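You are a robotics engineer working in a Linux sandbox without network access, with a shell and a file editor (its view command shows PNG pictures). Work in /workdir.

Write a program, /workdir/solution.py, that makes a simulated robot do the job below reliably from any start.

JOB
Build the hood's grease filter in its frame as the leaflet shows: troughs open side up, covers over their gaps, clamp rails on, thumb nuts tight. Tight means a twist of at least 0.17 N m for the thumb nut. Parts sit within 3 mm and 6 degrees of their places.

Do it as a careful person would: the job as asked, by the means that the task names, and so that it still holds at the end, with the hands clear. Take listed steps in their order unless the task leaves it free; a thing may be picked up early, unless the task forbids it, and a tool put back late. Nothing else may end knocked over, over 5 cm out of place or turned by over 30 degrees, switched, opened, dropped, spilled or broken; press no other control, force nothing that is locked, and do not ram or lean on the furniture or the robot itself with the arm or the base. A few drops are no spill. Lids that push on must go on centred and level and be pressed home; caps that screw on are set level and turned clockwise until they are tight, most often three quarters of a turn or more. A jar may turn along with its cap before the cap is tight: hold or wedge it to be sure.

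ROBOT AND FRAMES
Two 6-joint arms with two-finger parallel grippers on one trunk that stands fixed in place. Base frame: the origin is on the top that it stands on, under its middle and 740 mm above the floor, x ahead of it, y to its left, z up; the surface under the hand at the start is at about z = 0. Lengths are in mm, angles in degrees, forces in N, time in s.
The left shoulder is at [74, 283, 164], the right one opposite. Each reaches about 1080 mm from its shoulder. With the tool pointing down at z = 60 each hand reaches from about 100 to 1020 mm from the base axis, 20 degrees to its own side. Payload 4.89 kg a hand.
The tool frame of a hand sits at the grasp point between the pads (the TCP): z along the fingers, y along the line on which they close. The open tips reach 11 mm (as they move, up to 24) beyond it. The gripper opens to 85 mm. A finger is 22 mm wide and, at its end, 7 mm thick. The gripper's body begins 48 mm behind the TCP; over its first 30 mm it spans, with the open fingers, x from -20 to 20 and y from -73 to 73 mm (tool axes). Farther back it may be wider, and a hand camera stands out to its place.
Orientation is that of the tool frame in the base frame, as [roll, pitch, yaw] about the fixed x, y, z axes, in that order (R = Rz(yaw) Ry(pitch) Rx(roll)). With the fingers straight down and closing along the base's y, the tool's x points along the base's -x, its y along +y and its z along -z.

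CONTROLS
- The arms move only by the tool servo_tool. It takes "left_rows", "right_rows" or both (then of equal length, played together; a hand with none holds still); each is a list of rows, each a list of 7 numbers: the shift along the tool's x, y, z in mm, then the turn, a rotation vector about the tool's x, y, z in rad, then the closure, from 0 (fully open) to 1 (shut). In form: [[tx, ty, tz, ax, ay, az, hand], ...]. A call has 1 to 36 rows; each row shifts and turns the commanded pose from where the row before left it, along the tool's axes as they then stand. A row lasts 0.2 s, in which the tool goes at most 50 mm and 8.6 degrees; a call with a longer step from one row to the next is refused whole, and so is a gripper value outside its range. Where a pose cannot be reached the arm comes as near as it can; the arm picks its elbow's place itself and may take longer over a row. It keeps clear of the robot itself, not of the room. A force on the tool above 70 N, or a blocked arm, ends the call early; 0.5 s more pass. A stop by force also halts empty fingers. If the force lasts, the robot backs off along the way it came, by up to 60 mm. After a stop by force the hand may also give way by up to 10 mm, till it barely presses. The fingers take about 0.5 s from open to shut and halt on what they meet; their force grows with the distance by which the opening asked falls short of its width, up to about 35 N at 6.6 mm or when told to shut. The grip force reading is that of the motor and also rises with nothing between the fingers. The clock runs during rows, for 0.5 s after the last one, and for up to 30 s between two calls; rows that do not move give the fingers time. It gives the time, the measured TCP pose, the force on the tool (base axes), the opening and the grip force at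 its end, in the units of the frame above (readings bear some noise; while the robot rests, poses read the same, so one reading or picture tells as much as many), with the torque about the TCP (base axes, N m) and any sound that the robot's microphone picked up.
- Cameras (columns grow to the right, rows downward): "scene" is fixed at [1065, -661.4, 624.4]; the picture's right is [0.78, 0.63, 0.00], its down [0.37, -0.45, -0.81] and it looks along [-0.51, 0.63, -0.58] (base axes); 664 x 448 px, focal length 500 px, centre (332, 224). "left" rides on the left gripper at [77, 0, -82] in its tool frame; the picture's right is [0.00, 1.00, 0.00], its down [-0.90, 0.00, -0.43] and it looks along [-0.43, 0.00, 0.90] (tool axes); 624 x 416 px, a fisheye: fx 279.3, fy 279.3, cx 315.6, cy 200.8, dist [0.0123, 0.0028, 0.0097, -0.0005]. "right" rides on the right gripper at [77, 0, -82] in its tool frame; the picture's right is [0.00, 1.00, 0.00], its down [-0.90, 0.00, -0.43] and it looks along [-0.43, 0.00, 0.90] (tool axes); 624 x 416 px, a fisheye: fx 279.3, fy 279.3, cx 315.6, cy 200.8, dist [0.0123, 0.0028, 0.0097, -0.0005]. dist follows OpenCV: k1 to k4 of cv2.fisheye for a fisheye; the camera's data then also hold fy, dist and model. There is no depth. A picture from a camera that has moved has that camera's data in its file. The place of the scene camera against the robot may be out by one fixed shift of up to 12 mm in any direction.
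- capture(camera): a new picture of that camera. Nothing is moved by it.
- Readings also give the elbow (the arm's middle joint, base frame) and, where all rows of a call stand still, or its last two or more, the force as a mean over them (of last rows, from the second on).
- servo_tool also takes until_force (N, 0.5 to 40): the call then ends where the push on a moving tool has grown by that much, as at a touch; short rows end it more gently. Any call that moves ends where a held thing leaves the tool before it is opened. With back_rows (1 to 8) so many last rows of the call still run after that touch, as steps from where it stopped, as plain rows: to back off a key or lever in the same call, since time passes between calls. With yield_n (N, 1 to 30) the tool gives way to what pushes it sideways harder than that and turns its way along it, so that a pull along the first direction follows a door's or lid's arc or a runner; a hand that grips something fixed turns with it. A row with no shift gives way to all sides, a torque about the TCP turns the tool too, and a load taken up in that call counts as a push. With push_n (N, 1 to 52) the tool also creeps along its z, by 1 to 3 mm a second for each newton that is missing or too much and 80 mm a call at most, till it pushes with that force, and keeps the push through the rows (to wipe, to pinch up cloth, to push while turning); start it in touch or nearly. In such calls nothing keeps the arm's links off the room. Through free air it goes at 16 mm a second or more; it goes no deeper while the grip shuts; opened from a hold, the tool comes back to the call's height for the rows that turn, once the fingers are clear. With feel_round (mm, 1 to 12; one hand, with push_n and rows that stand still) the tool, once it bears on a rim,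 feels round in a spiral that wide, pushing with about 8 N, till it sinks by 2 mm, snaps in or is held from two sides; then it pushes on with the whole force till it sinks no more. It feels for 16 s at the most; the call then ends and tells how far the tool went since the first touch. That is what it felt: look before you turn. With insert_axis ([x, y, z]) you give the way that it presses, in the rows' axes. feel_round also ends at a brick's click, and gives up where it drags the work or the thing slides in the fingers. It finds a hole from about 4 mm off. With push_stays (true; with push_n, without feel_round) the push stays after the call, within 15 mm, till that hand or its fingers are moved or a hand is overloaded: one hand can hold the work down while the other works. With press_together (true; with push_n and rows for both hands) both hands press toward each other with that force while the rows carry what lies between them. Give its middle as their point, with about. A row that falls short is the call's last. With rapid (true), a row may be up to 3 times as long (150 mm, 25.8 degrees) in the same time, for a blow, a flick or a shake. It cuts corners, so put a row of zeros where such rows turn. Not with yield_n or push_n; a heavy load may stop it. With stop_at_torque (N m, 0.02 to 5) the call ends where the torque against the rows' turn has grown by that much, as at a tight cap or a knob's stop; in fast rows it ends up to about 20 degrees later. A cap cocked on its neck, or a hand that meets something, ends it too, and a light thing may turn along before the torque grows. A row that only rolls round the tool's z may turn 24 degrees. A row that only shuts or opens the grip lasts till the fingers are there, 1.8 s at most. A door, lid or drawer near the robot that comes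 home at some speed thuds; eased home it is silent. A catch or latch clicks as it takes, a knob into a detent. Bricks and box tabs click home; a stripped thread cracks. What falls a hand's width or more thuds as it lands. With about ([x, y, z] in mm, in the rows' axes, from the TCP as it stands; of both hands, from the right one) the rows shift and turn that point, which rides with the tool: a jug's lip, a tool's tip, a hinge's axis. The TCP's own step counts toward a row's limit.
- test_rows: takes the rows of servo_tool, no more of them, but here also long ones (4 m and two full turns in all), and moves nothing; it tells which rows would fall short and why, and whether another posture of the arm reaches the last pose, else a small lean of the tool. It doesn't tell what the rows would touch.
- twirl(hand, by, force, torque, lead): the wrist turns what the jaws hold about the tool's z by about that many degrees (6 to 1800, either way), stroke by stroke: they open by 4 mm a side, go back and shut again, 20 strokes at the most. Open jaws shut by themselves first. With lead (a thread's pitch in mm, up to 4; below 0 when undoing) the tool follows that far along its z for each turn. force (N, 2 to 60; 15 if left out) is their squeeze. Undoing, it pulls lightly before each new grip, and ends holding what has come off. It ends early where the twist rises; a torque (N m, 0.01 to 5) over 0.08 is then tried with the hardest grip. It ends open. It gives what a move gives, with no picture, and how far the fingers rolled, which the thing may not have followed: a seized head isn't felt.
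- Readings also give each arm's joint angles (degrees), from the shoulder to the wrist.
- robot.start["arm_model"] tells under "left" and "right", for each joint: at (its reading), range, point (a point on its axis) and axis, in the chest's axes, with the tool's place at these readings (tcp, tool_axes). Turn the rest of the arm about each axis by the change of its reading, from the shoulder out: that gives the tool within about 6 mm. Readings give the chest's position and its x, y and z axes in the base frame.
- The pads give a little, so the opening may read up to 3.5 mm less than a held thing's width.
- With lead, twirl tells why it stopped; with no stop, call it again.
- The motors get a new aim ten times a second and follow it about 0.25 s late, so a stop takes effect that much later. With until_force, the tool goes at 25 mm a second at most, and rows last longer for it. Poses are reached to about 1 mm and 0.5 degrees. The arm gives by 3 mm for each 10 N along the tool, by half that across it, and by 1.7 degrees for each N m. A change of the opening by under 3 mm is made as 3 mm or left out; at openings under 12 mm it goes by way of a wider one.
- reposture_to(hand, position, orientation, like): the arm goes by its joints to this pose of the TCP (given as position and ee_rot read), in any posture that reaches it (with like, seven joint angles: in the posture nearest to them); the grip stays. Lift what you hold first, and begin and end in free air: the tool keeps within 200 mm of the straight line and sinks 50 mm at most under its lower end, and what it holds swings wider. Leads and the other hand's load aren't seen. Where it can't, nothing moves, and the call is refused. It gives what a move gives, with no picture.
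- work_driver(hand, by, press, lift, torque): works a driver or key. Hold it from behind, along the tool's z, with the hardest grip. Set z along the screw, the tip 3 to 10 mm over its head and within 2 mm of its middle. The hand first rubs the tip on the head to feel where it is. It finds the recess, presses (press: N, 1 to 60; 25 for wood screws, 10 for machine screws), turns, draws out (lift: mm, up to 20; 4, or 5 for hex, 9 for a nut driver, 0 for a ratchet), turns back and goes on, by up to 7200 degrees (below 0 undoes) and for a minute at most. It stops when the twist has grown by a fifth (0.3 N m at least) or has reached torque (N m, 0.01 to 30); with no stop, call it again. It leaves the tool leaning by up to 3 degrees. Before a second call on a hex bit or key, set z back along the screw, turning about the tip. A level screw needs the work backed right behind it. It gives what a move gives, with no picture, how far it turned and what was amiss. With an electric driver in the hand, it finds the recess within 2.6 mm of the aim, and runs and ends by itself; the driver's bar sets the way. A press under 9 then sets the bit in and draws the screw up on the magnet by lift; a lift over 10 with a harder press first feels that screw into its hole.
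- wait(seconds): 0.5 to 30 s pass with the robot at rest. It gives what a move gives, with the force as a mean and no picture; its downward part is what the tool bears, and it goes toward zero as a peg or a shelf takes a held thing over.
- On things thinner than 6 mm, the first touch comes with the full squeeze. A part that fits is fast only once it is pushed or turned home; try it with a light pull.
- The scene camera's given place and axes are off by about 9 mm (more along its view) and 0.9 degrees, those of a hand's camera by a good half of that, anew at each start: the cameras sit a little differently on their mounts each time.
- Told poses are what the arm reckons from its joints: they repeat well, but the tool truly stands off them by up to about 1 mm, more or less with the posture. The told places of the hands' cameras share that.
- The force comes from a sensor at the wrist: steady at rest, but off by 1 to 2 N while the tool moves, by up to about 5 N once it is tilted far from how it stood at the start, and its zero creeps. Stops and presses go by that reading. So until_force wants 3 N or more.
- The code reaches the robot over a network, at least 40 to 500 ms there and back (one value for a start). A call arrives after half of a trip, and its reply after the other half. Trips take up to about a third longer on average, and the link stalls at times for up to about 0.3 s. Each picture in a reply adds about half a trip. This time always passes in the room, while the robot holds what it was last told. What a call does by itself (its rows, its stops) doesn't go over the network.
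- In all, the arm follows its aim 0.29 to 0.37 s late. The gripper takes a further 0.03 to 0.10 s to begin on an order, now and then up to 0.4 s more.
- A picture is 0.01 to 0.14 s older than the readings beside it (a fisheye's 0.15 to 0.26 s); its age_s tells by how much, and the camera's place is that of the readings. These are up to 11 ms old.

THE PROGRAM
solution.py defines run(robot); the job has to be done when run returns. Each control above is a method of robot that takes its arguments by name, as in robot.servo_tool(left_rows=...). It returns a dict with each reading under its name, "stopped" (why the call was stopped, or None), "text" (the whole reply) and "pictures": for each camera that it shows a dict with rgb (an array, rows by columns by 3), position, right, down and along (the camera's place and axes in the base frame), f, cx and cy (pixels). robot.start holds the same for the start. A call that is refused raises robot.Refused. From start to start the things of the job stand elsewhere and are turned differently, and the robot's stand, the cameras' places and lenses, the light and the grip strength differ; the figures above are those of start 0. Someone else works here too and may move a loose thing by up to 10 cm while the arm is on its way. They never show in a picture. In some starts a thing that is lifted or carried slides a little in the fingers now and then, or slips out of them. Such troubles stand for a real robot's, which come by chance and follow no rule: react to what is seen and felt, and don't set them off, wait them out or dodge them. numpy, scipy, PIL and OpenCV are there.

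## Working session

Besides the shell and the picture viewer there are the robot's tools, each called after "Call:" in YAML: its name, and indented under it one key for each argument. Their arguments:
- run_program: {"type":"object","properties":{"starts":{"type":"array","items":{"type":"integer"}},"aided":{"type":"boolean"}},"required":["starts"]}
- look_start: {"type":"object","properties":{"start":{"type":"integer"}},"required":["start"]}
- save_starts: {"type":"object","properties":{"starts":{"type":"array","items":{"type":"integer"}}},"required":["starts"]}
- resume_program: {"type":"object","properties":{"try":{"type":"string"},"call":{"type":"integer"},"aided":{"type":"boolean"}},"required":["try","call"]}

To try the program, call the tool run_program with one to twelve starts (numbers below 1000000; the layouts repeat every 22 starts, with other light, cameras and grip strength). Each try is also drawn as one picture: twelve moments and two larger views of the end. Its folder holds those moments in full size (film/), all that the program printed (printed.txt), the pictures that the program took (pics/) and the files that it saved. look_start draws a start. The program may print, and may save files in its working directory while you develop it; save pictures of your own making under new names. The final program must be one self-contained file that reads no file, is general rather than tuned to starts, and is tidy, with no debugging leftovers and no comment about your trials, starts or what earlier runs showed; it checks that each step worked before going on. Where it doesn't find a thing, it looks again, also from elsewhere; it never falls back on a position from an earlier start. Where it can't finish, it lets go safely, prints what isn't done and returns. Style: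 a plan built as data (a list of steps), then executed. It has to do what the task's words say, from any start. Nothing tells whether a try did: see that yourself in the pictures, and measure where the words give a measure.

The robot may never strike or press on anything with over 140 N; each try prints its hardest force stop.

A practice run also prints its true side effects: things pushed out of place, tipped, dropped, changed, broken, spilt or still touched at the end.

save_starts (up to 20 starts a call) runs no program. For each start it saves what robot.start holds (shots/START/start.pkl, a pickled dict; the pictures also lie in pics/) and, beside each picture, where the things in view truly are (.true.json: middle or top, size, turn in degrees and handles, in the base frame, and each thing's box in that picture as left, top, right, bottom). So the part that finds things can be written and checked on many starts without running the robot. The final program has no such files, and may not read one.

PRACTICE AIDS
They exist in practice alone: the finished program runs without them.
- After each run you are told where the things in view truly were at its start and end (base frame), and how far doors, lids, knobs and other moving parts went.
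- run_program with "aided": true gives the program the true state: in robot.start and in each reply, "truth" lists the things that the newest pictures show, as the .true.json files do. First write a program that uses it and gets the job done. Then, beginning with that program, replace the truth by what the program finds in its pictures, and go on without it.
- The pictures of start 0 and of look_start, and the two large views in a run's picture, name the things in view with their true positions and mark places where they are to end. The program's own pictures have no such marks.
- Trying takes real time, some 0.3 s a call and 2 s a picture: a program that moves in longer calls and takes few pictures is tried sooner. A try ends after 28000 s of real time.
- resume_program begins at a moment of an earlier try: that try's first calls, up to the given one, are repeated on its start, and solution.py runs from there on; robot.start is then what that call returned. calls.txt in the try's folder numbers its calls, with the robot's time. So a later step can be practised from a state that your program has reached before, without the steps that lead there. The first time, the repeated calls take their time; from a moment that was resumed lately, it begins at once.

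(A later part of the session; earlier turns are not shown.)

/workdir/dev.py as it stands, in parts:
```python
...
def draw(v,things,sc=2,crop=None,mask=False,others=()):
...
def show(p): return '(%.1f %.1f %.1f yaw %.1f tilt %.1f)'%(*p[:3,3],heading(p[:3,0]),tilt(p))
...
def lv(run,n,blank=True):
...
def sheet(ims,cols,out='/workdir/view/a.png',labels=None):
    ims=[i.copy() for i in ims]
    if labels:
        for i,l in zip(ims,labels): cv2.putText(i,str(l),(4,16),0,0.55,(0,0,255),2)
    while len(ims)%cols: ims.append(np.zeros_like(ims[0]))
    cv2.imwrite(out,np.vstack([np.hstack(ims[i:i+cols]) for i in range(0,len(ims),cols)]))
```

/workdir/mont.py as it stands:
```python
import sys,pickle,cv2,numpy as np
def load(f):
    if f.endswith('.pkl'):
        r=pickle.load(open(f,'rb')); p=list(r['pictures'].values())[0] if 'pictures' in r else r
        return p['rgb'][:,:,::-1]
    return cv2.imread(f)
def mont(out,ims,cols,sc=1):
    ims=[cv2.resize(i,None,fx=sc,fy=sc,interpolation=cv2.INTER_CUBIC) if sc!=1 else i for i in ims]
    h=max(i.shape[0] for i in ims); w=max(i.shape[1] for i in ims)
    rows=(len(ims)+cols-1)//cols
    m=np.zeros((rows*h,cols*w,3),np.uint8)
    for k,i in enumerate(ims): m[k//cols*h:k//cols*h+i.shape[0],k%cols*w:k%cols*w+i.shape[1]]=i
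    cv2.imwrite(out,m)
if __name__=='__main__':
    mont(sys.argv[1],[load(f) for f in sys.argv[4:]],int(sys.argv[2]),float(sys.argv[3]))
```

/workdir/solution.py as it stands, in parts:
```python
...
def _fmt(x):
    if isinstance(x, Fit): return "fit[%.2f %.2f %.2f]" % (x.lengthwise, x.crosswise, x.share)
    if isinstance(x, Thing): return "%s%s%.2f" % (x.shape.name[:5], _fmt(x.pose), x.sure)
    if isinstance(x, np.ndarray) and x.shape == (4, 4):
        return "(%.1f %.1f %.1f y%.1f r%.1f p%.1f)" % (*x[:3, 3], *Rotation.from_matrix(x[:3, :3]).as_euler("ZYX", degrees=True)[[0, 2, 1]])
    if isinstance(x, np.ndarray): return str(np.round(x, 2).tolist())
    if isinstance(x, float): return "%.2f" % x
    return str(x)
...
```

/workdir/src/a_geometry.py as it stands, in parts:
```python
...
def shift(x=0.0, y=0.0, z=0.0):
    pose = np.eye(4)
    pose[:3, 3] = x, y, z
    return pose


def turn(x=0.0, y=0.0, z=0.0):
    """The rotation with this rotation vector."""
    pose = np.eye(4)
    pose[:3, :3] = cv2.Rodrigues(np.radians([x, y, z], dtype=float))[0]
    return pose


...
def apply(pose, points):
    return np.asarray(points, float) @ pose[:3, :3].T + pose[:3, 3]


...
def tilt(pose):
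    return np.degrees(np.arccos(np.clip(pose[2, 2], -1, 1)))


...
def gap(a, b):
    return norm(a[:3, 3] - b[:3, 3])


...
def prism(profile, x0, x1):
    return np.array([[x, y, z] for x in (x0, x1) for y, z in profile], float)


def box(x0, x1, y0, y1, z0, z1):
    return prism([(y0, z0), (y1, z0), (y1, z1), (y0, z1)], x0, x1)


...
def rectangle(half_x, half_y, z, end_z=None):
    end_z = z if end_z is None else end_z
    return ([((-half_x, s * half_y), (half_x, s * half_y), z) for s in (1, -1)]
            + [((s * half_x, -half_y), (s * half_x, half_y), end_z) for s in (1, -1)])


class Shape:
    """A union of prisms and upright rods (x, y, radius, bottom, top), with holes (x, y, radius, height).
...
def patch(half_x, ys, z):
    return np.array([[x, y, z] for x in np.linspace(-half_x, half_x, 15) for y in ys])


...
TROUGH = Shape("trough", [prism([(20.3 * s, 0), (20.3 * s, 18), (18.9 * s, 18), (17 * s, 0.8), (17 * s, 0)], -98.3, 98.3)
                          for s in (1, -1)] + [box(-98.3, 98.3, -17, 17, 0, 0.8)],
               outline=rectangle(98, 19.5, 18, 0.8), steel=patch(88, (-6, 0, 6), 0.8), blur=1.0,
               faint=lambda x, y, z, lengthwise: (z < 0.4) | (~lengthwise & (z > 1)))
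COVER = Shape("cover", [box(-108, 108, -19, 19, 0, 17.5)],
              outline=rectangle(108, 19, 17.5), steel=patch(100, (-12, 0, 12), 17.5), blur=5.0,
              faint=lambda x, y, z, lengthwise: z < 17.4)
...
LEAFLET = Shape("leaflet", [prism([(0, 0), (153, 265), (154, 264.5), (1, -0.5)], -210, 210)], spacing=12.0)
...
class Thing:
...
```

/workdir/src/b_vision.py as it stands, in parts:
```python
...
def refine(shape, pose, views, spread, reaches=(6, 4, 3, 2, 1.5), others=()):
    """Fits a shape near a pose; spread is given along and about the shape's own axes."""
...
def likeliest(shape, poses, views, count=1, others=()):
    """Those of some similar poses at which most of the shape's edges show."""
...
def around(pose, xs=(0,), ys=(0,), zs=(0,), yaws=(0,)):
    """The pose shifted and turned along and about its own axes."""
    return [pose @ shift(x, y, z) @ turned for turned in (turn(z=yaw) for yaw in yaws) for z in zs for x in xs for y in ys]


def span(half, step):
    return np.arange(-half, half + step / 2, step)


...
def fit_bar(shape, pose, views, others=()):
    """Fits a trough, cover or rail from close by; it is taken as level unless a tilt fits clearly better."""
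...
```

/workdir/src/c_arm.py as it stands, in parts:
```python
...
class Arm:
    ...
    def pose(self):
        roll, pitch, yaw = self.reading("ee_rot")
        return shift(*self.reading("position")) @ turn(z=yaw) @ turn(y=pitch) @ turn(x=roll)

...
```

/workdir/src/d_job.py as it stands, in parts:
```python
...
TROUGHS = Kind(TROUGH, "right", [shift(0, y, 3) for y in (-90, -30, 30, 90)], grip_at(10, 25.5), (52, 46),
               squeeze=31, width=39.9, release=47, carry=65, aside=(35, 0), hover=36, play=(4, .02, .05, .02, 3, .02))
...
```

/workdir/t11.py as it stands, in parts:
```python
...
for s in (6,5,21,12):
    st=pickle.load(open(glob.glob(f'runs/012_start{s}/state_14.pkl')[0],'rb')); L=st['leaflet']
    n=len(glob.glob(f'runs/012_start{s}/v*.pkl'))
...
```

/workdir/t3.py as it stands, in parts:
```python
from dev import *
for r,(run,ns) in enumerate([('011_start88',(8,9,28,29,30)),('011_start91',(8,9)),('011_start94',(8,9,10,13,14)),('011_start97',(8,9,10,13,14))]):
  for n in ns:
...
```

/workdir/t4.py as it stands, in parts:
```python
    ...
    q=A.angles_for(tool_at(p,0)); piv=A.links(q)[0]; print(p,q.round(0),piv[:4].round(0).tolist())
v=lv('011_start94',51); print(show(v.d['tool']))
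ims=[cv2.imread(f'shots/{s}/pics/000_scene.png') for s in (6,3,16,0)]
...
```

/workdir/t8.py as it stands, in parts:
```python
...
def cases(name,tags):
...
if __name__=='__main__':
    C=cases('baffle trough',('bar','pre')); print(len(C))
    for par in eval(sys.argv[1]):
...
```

View /workdir/view/a.png

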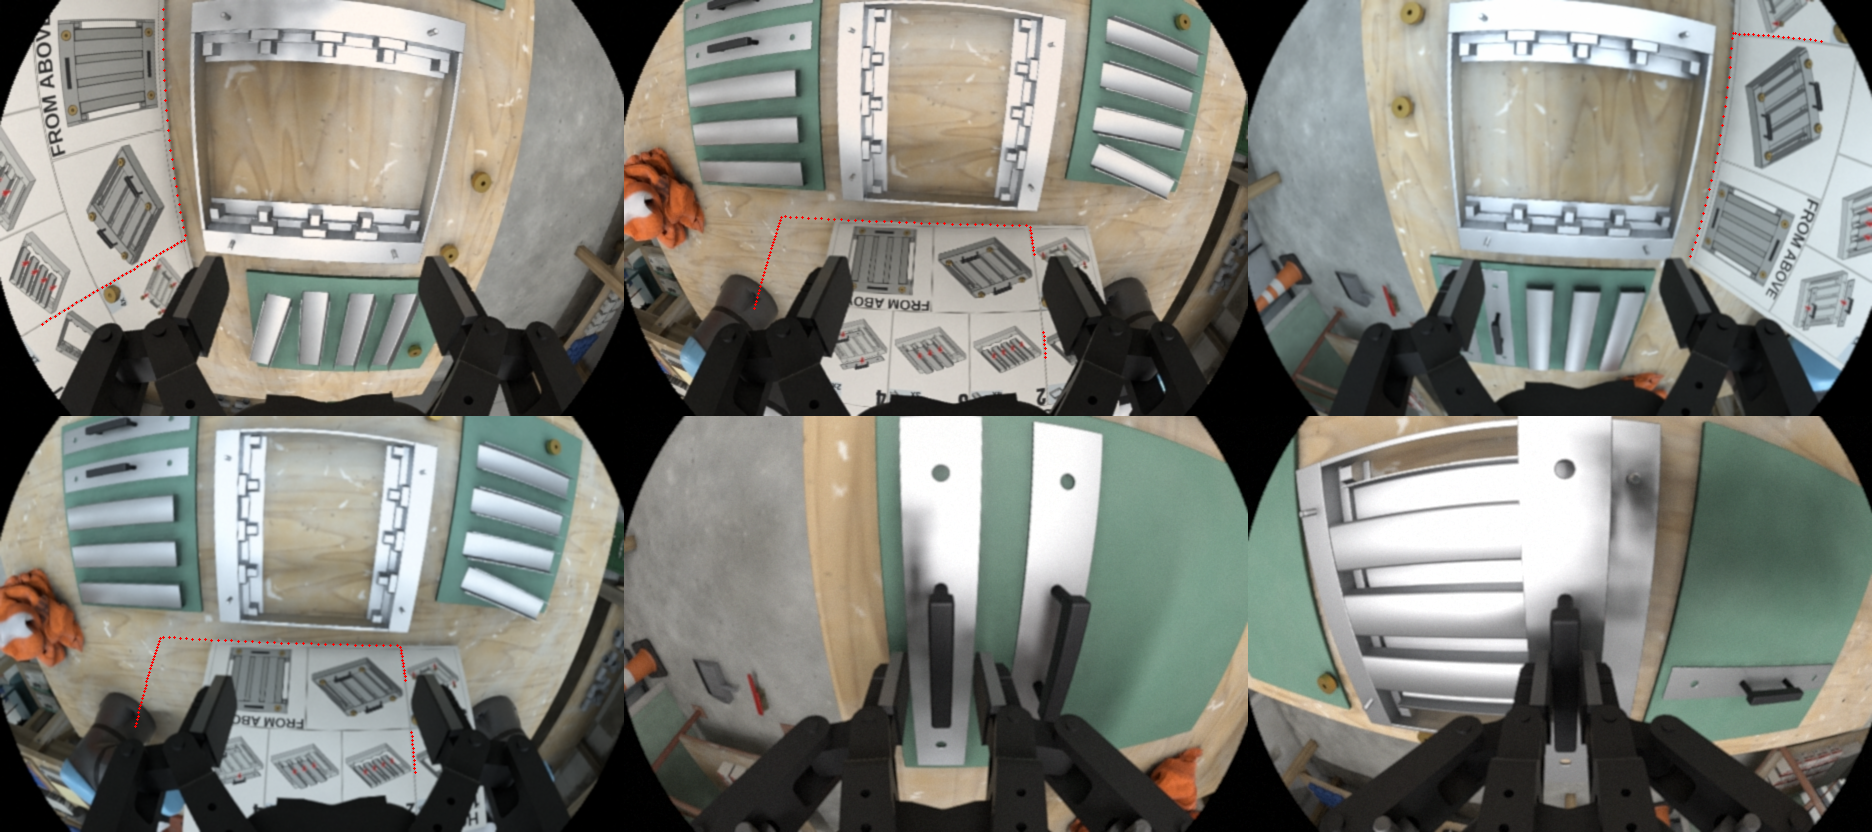

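```bash
cd /workdir && cat > t12.py <<'EOF'
from dev import *
ims=[]
for s in (6,5,21,12):
    for ns in ((7,),(8,),(9,),(12,),(14,),(6,7),(3,12)):
        vs=[lv(f'012_start{s}',k) for k in ns]
        st=pickle.load(open(f'runs/012_start{s}/state_14.pkl','rb'))
        for v in vs: v.pose=v.told@st['mounts'][v.d['side']]
        t=time.time(); pose = shift(280, 20) @ turn(z=90)
        near=likeliest(LEAFLET, around(pose, span(170,6), span(50,5), yaws=span(12,2)), vs, 6)
        fits=[refine(LEAFLET, p, vs, [5, 5, .5, .5, .5, 2], (6,4, 3, 2)) for p in near]
        f=max(fits,key=lambda f:f.share)
        print(s,ns,show(f.pose),'%.2f %.2f %.2f'%(f.lengthwise,f.crosswise,f.share),'%.1fs'%(time.time()-t))
        if ns==(7,): ims.append(draw(vs[0],[Thing(LEAFLET,f.pose)],1))
sheet(ims,2)
EOF
python3 t12.py
```

```text
6 (7,) (271.4 43.2 -0.5 yaw 88.9 tilt 0.7) 0.71 0.98 0.88 0.9s
6 (8,) (271.7 45.2 -0.2 yaw 89.2 tilt 0.7) 0.87 0.99 0.94 0.7s
6 (9,) (273.4 45.1 -0.2 yaw 89.3 tilt 0.6) 0.91 0.99 0.96 0.7s
6 (12,) (272.8 47.5 -0.4 yaw 91.4 tilt 0.6) 0.69 0.99 0.85 0.7s
6 (14,) (272.5 45.2 -0.4 yaw 90.4 tilt 0.5) 0.97 0.99 0.98 0.6s
6 (6, 7) (270.0 44.0 -0.6 yaw 88.9 tilt 1.1) 0.66 0.94 0.83 1.0s
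6 (3, 12) (269.3 45.3 -1.4 yaw 90.7 tilt 1.3) 0.75 0.75 0.75 0.8s
5 (7,) (286.3 74.7 -0.3 yaw 93.4 tilt 0.5) 0.78 0.86 0.83 0.7s
5 (8,) (286.7 75.0 0.1 yaw 93.7 tilt 0.4) 0.72 0.72 0.72 0.7s
5 (9,) (287.0 75.4 -0.1 yaw 93.9 tilt 0.3) 0.82 0.67 0.73 0.7s
5 (12,) (287.1 78.0 0.2 yaw 96.2 tilt 0.8) 0.72 0.97 0.86 0.5s
5 (14,) (285.9 74.1 0.2 yaw 94.8 tilt 0.5) 1.00 0.90 0.95 0.5s
5 (6, 7) (284.7 75.1 -0.8 yaw 93.1 tilt 0.8) 0.67 0.83 0.76 1.2s
5 (3, 12) (287.0 78.5 0.3 yaw 96.4 tilt 1.0) 0.66 0.95 0.81 0.8s
21 (7,) (277.4 -69.1 -0.1 yaw 86.5 tilt 0.9) 0.74 0.97 0.87 0.8s
21 (8,) (276.4 -66.0 0.0 yaw 87.8 tilt 0.4) 0.98 0.93 0.96 0.7s
21 (9,) (277.4 -66.3 -0.1 yaw 87.7 tilt 0.6) 0.96 0.97 0.97 0.7s
21 (12,) (303.5 -45.6 -0.5 yaw 96.4 tilt 0.5) 0.84 0.97 0.92 0.6s
21 (14,) (304.8 -46.8 -0.3 yaw 95.7 tilt 0.4) 0.89 0.99 0.95 0.6s
21 (6, 7) (278.9 -62.2 0.2 yaw 89.7 tilt 0.8) 0.63 0.76 0.70 1.0s
21 (3, 12) (303.2 -45.5 -0.7 yaw 96.5 tilt 0.6) 0.70 0.79 0.76 0.9s
12 (7,) (279.2 84.2 -0.4 yaw 91.2 tilt 0.7) 0.69 0.85 0.79 0.7s
12 (8,) (280.4 86.9 0.4 yaw 90.6 tilt 0.7) 0.57 0.81 0.71 0.7s
12 (9,) (282.1 92.3 -0.3 yaw 92.7 tilt 0.3) 0.88 0.82 0.84 0.8s
12 (12,) (282.4 88.6 -0.2 yaw 94.2 tilt 0.7) 0.78 0.99 0.89 0.5s
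12 (14,) (279.8 85.8 -0.1 yaw 92.5 tilt 0.5) 0.94 0.92 0.93 0.6s
12 (6, 7) (278.0 84.9 -0.6 yaw 91.2 tilt 1.0) 0.82 0.76 0.78 1.1s
12 (3, 12) (281.7 88.5 -0.4 yaw 94.1 tilt 0.9) 0.65 0.94 0.79 0.7s
```

View /workdir/view/a.png

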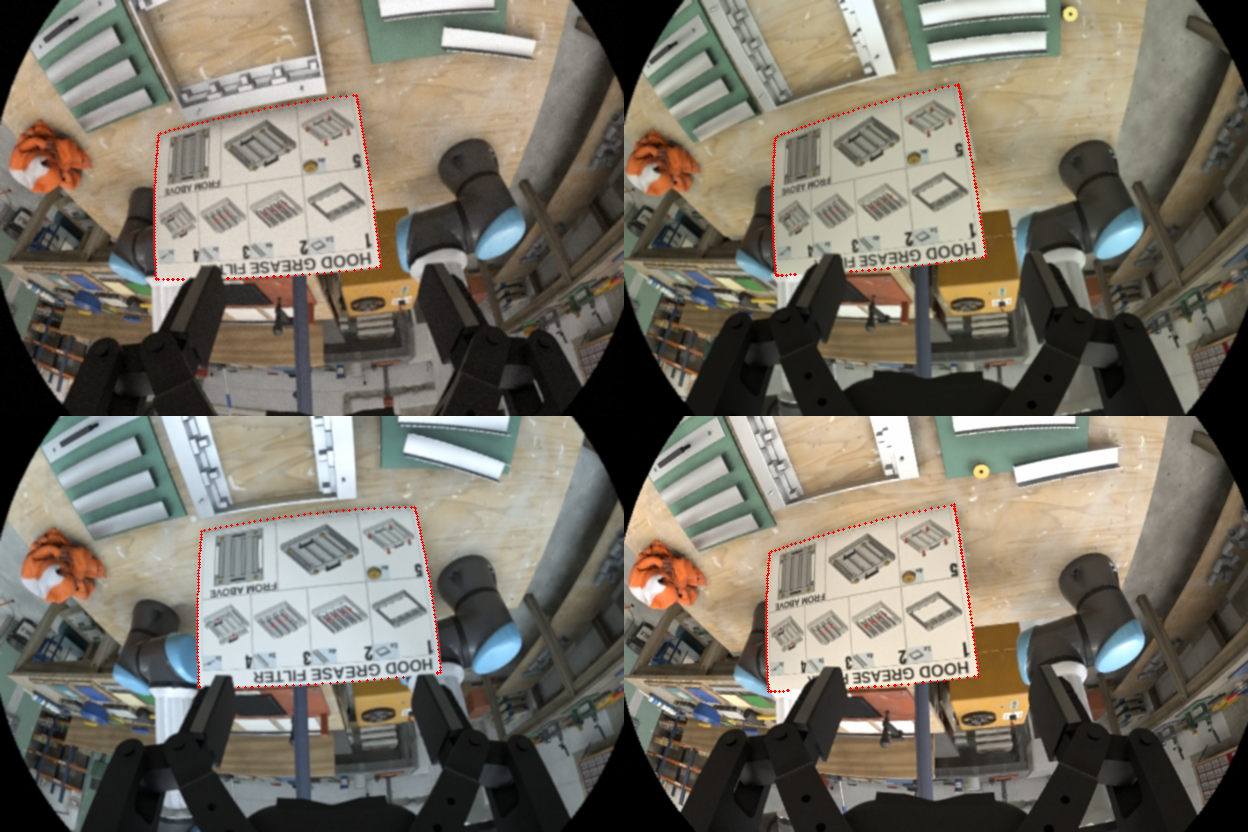

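```bash
cd /workdir && cat > t13.py <<'EOF'
from t8 import *
def mk2(faint,L=98.3,fz=.8,fy=17,yi=18.9,yo=20.3,top=18):
    return Shape("trough", [prism([(yo * s, 0), (yo * s, top), (yi * s, top), (fy * s, fz), (fy * s, 0)], -L, L) for s in (1, -1)] + [box(-L, L, -fy, fy, 0, fz)],
               outline=rectangle(98, 19.5, 18, fz), steel=patch(88, (-6, 0, 6), fz), blur=1.0, faint=faint)
C=[c for c in cases('baffle trough',('bar',)) if c[4][2,3]==3]
C+=[('94',f'p{n}','LEDGE',lv('011_start94',n),None) for n in (12,32,19)]+[('97','p29','TILT',lv('011_start97',29),None)]
for name,S in (('now',TROUGH),('inner',mk2(lambda x,y,z,l:(z<0.4)|(~l&((abs(y)>20)|(z>17.9))))),):
  print(name); good=[]
  for run,p,tag,v,T in C:
    seat=min(TROUGHS.seats,key=lambda s:gap(v.frame.pose@s,v.d['tool'])); T=v.frame.pose@seat
    if T[:3,0]@v.d['tool'][:3,0]<0: T=T@turn(z=180)
    f=fit_bar(S,T,[v],[v.frame]); d=inv(T)@f.pose
    g=refine(S,f.pose,[v],(2,1,2,0.02,2,.5),(3,2,1.5),[v.frame]); e=inv(T)@g.pose
    r=np.r_[d[:3,3],tilt(d),f.share,e[0,3],apply(e,[[98,0,0],[-98,0,0]])[:,2],g.share]
    if tag=='bar': good.append(r)
    else: print(run,p,tag,r)
  good=np.array(good); print(good.mean(0),good.min(0),good.max(0),sep='\n')
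EOF
python3 t13.py; grep -h " bar " runs/011_start88/log.txt | tail -11 | cut -c1-150
```

```text
now
94 p12 LEDGE [2.6  0.25 3.16 0.   0.91 2.31 5.22 2.71 0.94]
94 p32 LEDGE [-2.62  0.82  2.56  2.6   0.98 -2.36 -1.74  7.2   0.98]
94 p19 LEDGE [-3.56  0.4  10.5   6.43  0.95 -3.38 -0.78 26.07  0.99]
97 p29 TILT [-16.21  -0.02   9.52   6.07   0.78 -16.44  -3.91  25.43   0.88]
[ 0.07  0.1   0.82  0.    0.93  0.15 -0.02  1.06  0.93]
[-2.   -1.31 -1.14  0.    0.81 -2.09 -2.14 -0.45  0.82]
[3.26 1.03 4.12 0.01 0.99 3.79 4.62 4.36 1.  ]
inner
94 p12 LEDGE [2.53 0.25 3.24 0.   0.9  1.27 5.36 1.72 0.87]
94 p32 LEDGE [ 0.27  0.75  1.43  0.01  0.82  0.21 -1.35  5.29  0.91]
94 p19 LEDGE [-3.76  0.41 10.32  6.06  0.91 -3.62 -0.51 23.05  0.92]
97 p29 TILT [-1.94 -0.18  8.48  0.    0.63 -1.9   8.15 10.16  0.64]
[ 0.79  0.08  0.56  0.    0.91  0.82 -0.22  0.98  0.91]
[-0.94 -1.34 -1.91  0.    0.81 -0.93 -1.96 -1.9   0.81]
[3.99 1.02 4.16 0.01 0.97 4.39 4.59 4.71 0.98]
c206 p45 t288 bar fit[0.86 0.75 0.85] (417.1 7.0 0.9 y-84.6 r-4.2 p1.1) (-0.8 90.5 0.2 y-179.8 r-4.2 p1.0)
c211 p47 t299 bar fit[0.94 1.00 0.96] (370.6 321.8 11.3 y91.4 r0.0 p-0.0) (317.0 108.1 10.6 y-3.9 r-0.0 p0.0)
c244 p53 t341 bar fit[0.91 0.97 0.92] (567.4 19.9 17.1 y-84.7 r0.0 p0.0) (-1.7 -61.0 16.8 y-179.9 r0.0 p-0.0)
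c246 p54 t344 bar fit[0.78 1.00 0.84] (436.3 323.4 11.8 y91.4 r-0.0 p-0.0) (312.5 41.9 11.5 y-3.9 r-0.0 p0.0)
c266 p58 t370 bar fit[0.85 0.95 0.88] (507.2 15.6 15.6 y-84.8 r0.0 p0.0) (-0.2 -0.4 15.3 y180.0 r0.0 p-0.0)
c268 p59 t374 bar fit[0.81 1.00 0.86] (502.4 325.0 11.6 y91.4 r-0.0 p-0.0) (308.3 -23.8 11.3 y-3.9 r-0.0 p0.0)
c285 p63 t397 bar fit[0.68 1.00 0.76] (446.4 8.8 15.9 y-85.0 r0.0 p0.0) (-1.3 60.5 15.8 y179.8 r0.0 p-0.0)
c287 p64 t400 bar fit[0.86 0.77 0.83] (634.3 328.4 8.1 y91.4 r0.0 p-0.0) (299.7 -155.9 7.9 y-3.8 r-0.0 p0.0)
c307 p68 t428 bar fit[0.71 0.59 0.67] (496.5 135.8 32.7 y-175.0 r-0.0 p0.0) (120.3 -0.1 32.4 y89.7 r0.0 p0.0)
c309 p69 t432 bar fit[0.87 0.79 0.84] (568.2 326.7 8.1 y91.4 r0.0 p-0.0) (303.7 -89.2 7.8 y-3.9 r-0.0 p0.0)
c329 p73 t460 bar fit[0.77 0.60 0.71] (518.8 -104.4 33.0 y-175.0 r-0.0 p0.0) (-121.3 -0.6 32.3 y89.7 r0.0 p0.0)
```

```bash
cd /workdir && cat > t14.py <<'EOF'
from t8 import *
C=[c for c in cases('baffle trough',('bar',)) if c[4][2,3]==3]
C+=[('94',f'p{n}','LEDGE',lv('011_start94',n),None) for n in (12,32)]
ims=[];lab=[]
for run,p,tag,v,T0 in C:
    seat=min(TROUGHS.seats,key=lambda s:gap(v.frame.pose@s,v.d['tool'])); T=v.frame.pose@seat
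    if T[:3,0]@v.d['tool'][:3,0]<0: T=T@turn(z=180)
    f=fit_bar(TROUGH,T,[v],[v.frame]); d=inv(T)@f.pose
    print(run,p,tag,d[:3,3],'%.2f %.2f'%(f.lengthwise,f.crosswise), 'truth',None if T0 is None else (inv(T)@T0)[:2,3], 'h %.0f'%v.d['tool'][2,3])
    if d[2,3]>2.3 and len(ims)<7: ims.append(draw(v,[Thing(TROUGH,f.pose)],3,(255,20,375,345))); lab.append(run+p+tag)
sheet(ims,len(ims),labels=lab)
print('covers')
for run,p,tag,v,T in cases('baffle cover',('bar','pre')):
    f=refine(COVER,T,[v],[5,5,4,.02,.02,3],others=[v.frame]); d=inv(T)@f.pose
    print(run,p,tag,T[2,3],d[:3,3],'%.1f'%f.change[6],'%.2f %.2f'%(f.lengthwise,f.crosswise))
print([t for t in v.truth if 'cover' in t['name']][0])
EOF
python3 t14.py
```

```text
88 p12 bar [-1.5  -0.64 -0.52] 0.97 1.00 truth [ 0.17 -1.32] h 104
88 p17 bar [1.32 0.35 1.3 ] 0.98 0.82 truth [-0.46  0.17] h 104
88 p21 bar [1.06 0.26 1.42] 0.98 0.82 truth [-1.52  0.16] h 104
88 p27 bar [-2.    0.78 -1.14] 0.98 0.00 truth [-2.51  0.2 ] h 104
88 p32 bar [0.63 0.42 0.45] 0.98 1.00 truth [0.57 0.62] h 104
88 p36 bar [0.17 0.   1.  ] 0.98 1.00 truth [-0.86 -0.2 ] h 104
88 p41 bar [ 0.44 -0.44  0.68] 0.96 0.94 truth [ 0.74 -0.48] h 104
88 p45 bar [ 0.17 -0.17  0.8 ] 0.97 0.94 truth [-0.43 -0.36] h 104
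91 p16 bar [-1.1   0.5   0.25] 0.83 1.00 truth [-1.31  2.45] h 103
91 p26 bar [0.79 0.45 1.95] 0.81 0.79 truth [ 1.55 -0.03] h 104
91 p30 bar [3.26 0.3  4.12] 0.84 1.00 truth [ 1.28 -0.68] h 104
91 p36 bar [-0.48  0.15  2.17] 0.83 1.00 truth [-0.56 -0.75] h 104
91 p42 bar [-0.72 -1.31 -0.02] 0.89 1.00 truth [-0.49  0.81] h 128
91 p50 bar [0.25 0.18 1.3 ] 0.89 1.00 truth [-1.42  1.67] h 131
91 p73 bar [ 1.31 -0.31  3.47] 0.84 1.00 truth [-1.5   1.51] h 130
91 p81 bar [ 0.07 -0.02  0.47] 0.93 1.00 truth [0.08 1.98] h 131
94 p23 bar [0.99 0.32 1.14] 0.94 1.00 truth [ 1.54 -0.69] h 104
94 p28 bar [-1.17  0.06 -0.6 ] 0.96 1.00 truth [ 0.32 -0.57] h 104
94 p36 bar [0.16 0.81 0.69] 0.95 1.00 truth [0.15 0.01] h 104
94 p41 bar [0.22 0.91 0.62] 0.95 1.00 truth [0.61 0.1 ] h 103
94 p46 bar [-0.96 -0.06 -0.72] 0.93 1.00 truth [ 0.8 -0.8] h 104
94 p48 bar [ 2.07 -0.82  0.18] 0.93 1.00 truth [ 0.71 -1.02] h 110
94 p51 bar [-0.15 -0.58  1.52] 0.87 0.97 truth [-1.55 -0.72] h 137
94 p54 bar [ 0.04 -0.46  1.72] 0.83 0.97 truth [-1.28 -0.52] h 137
94 p58 bar [-0.16  0.43  1.06] 0.90 0.97 truth [-1.85  0.39] h 124
94 p62 bar [0.13 0.92 1.07] 0.79 1.00 truth [-1.77  0.48] h 111
97 p12 bar [-1.12  0.23 -0.52] 0.95 1.00 truth [ 0.25 -0.91] h 104
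97 p17 bar [-1.19 -0.11 -0.37] 0.97 1.00 truth [-0.79 -0.78] h 104
97 p22 bar [ 0.37 -0.05  0.54] 0.96 0.82 truth [-0.02 -0.98] h 105
97 p32 bar [-0.69  0.38 -0.45] 0.96 1.00 truth [ 0.09 -0.02] h 127
97 p52 bar [0.27 1.03 1.2 ] 0.97 0.94 truth [-0.46 -0.26] h 127
97 p67 bar [1.2  0.26 2.11] 0.98 0.94 truth [-0.51 -0.89] h 129
97 p75 bar [-1.3  -0.56  0.18] 0.96 1.00 truth [ 0.05 -0.16] h 127
94 p12 LEDGE [2.6  0.25 3.16] 0.91 1.00 truth None h 104
94 p32 LEDGE [-2.62  0.82  2.56] 0.98 0.94 truth None h 104
covers
88 p47 bar 8.0 [ 0.18 -0.37  3.3 ] -8.5 0.94 1.00
88 p48 pre 8.0 [ 0.21 -0.76 -0.64] -1.2 0.57 0.95
88 p53 bar 14.0 [-0.24 -0.27  2.  ] 1.4 0.69 0.89
88 p54 bar 8.0 [ 0.62 -0.68  3.77] -8.5 0.81 1.00
88 p55 pre 8.0 [ 0.5  -0.07 -2.2 ] -4.1 0.45 1.00
88 p58 bar 14.0 [0.45 0.22 1.61] 2.6 0.75 0.95
88 p59 bar 8.0 [-0.03 -0.64  3.54] -8.4 0.82 1.00
88 p60 pre 8.0 [-0.15 -0.02 -2.1 ] -3.9 0.45 1.00
88 p63 bar 14.0 [ 0.97 -0.75  0.96] 2.7 0.68 0.82
{'name': 'baffle cover', 'centre': [447.0, 11.0, 23.0], 'size': [216.0, 40.0, 18.0], 'yaw': 95.0, 'tilt': 0, 'foot_top_z': [14.0, 32.0]}
```

View /workdir/view/a.png

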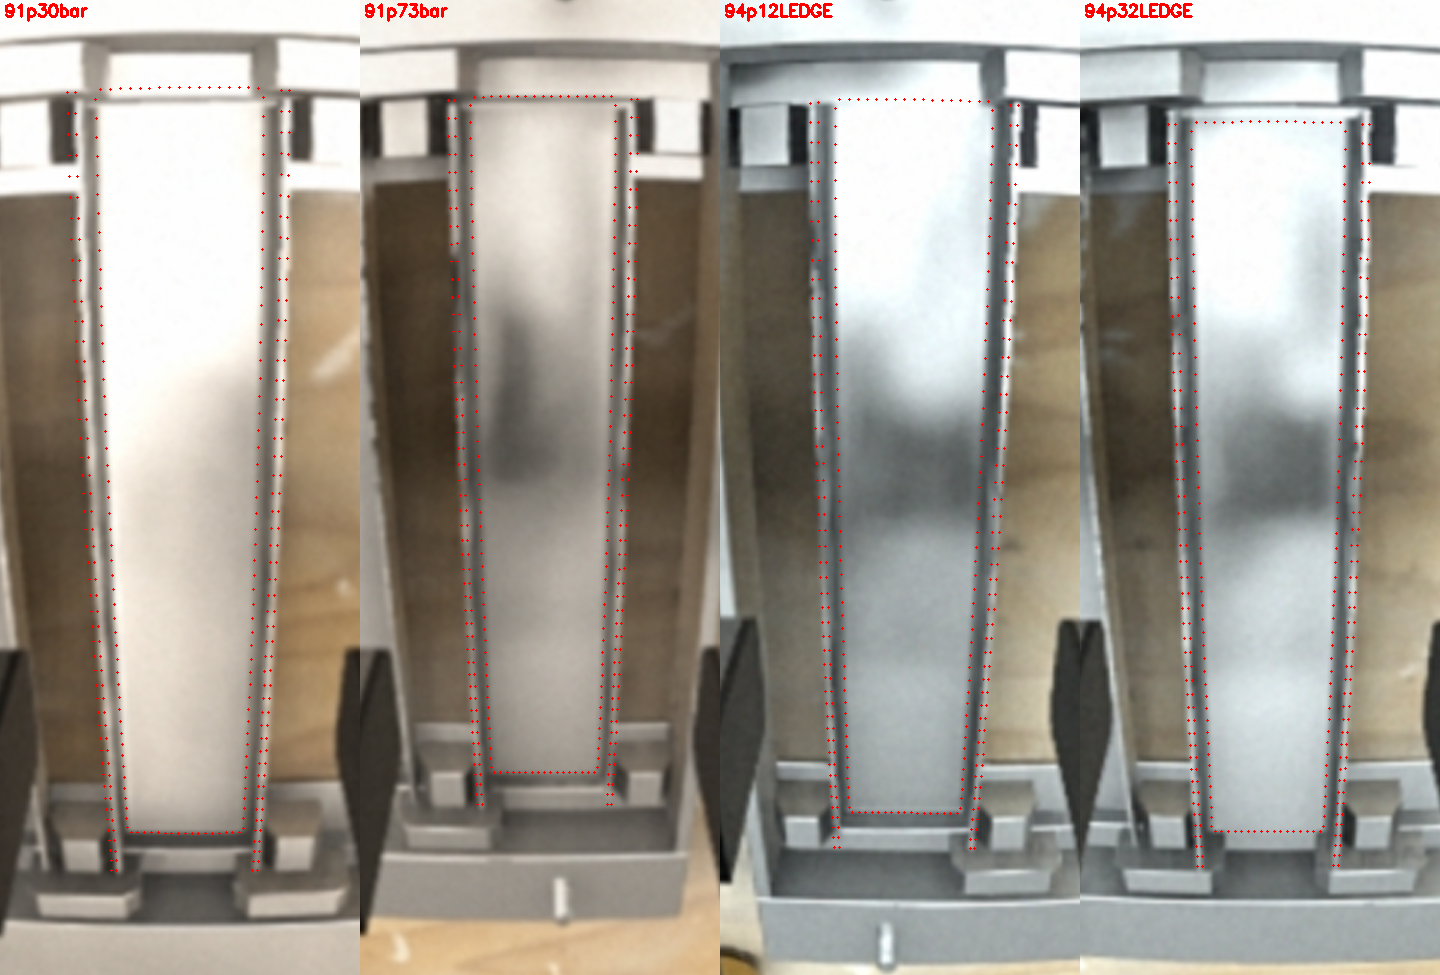

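```bash
cd /workdir && cat > t15.py <<'EOF'
from t8 import *
ims=[];lab=[]
for run,p,tag,v,T in cases('baffle cover',('bar','pre'))[:5]:
    ims.append(draw(v,[Thing(COVER,T)],3,(250,20,380,380))); lab.append(run+p+tag)
sheet(ims,len(ims),labels=lab)
EOF
python3 t15.py
```

```text
(no output)
```

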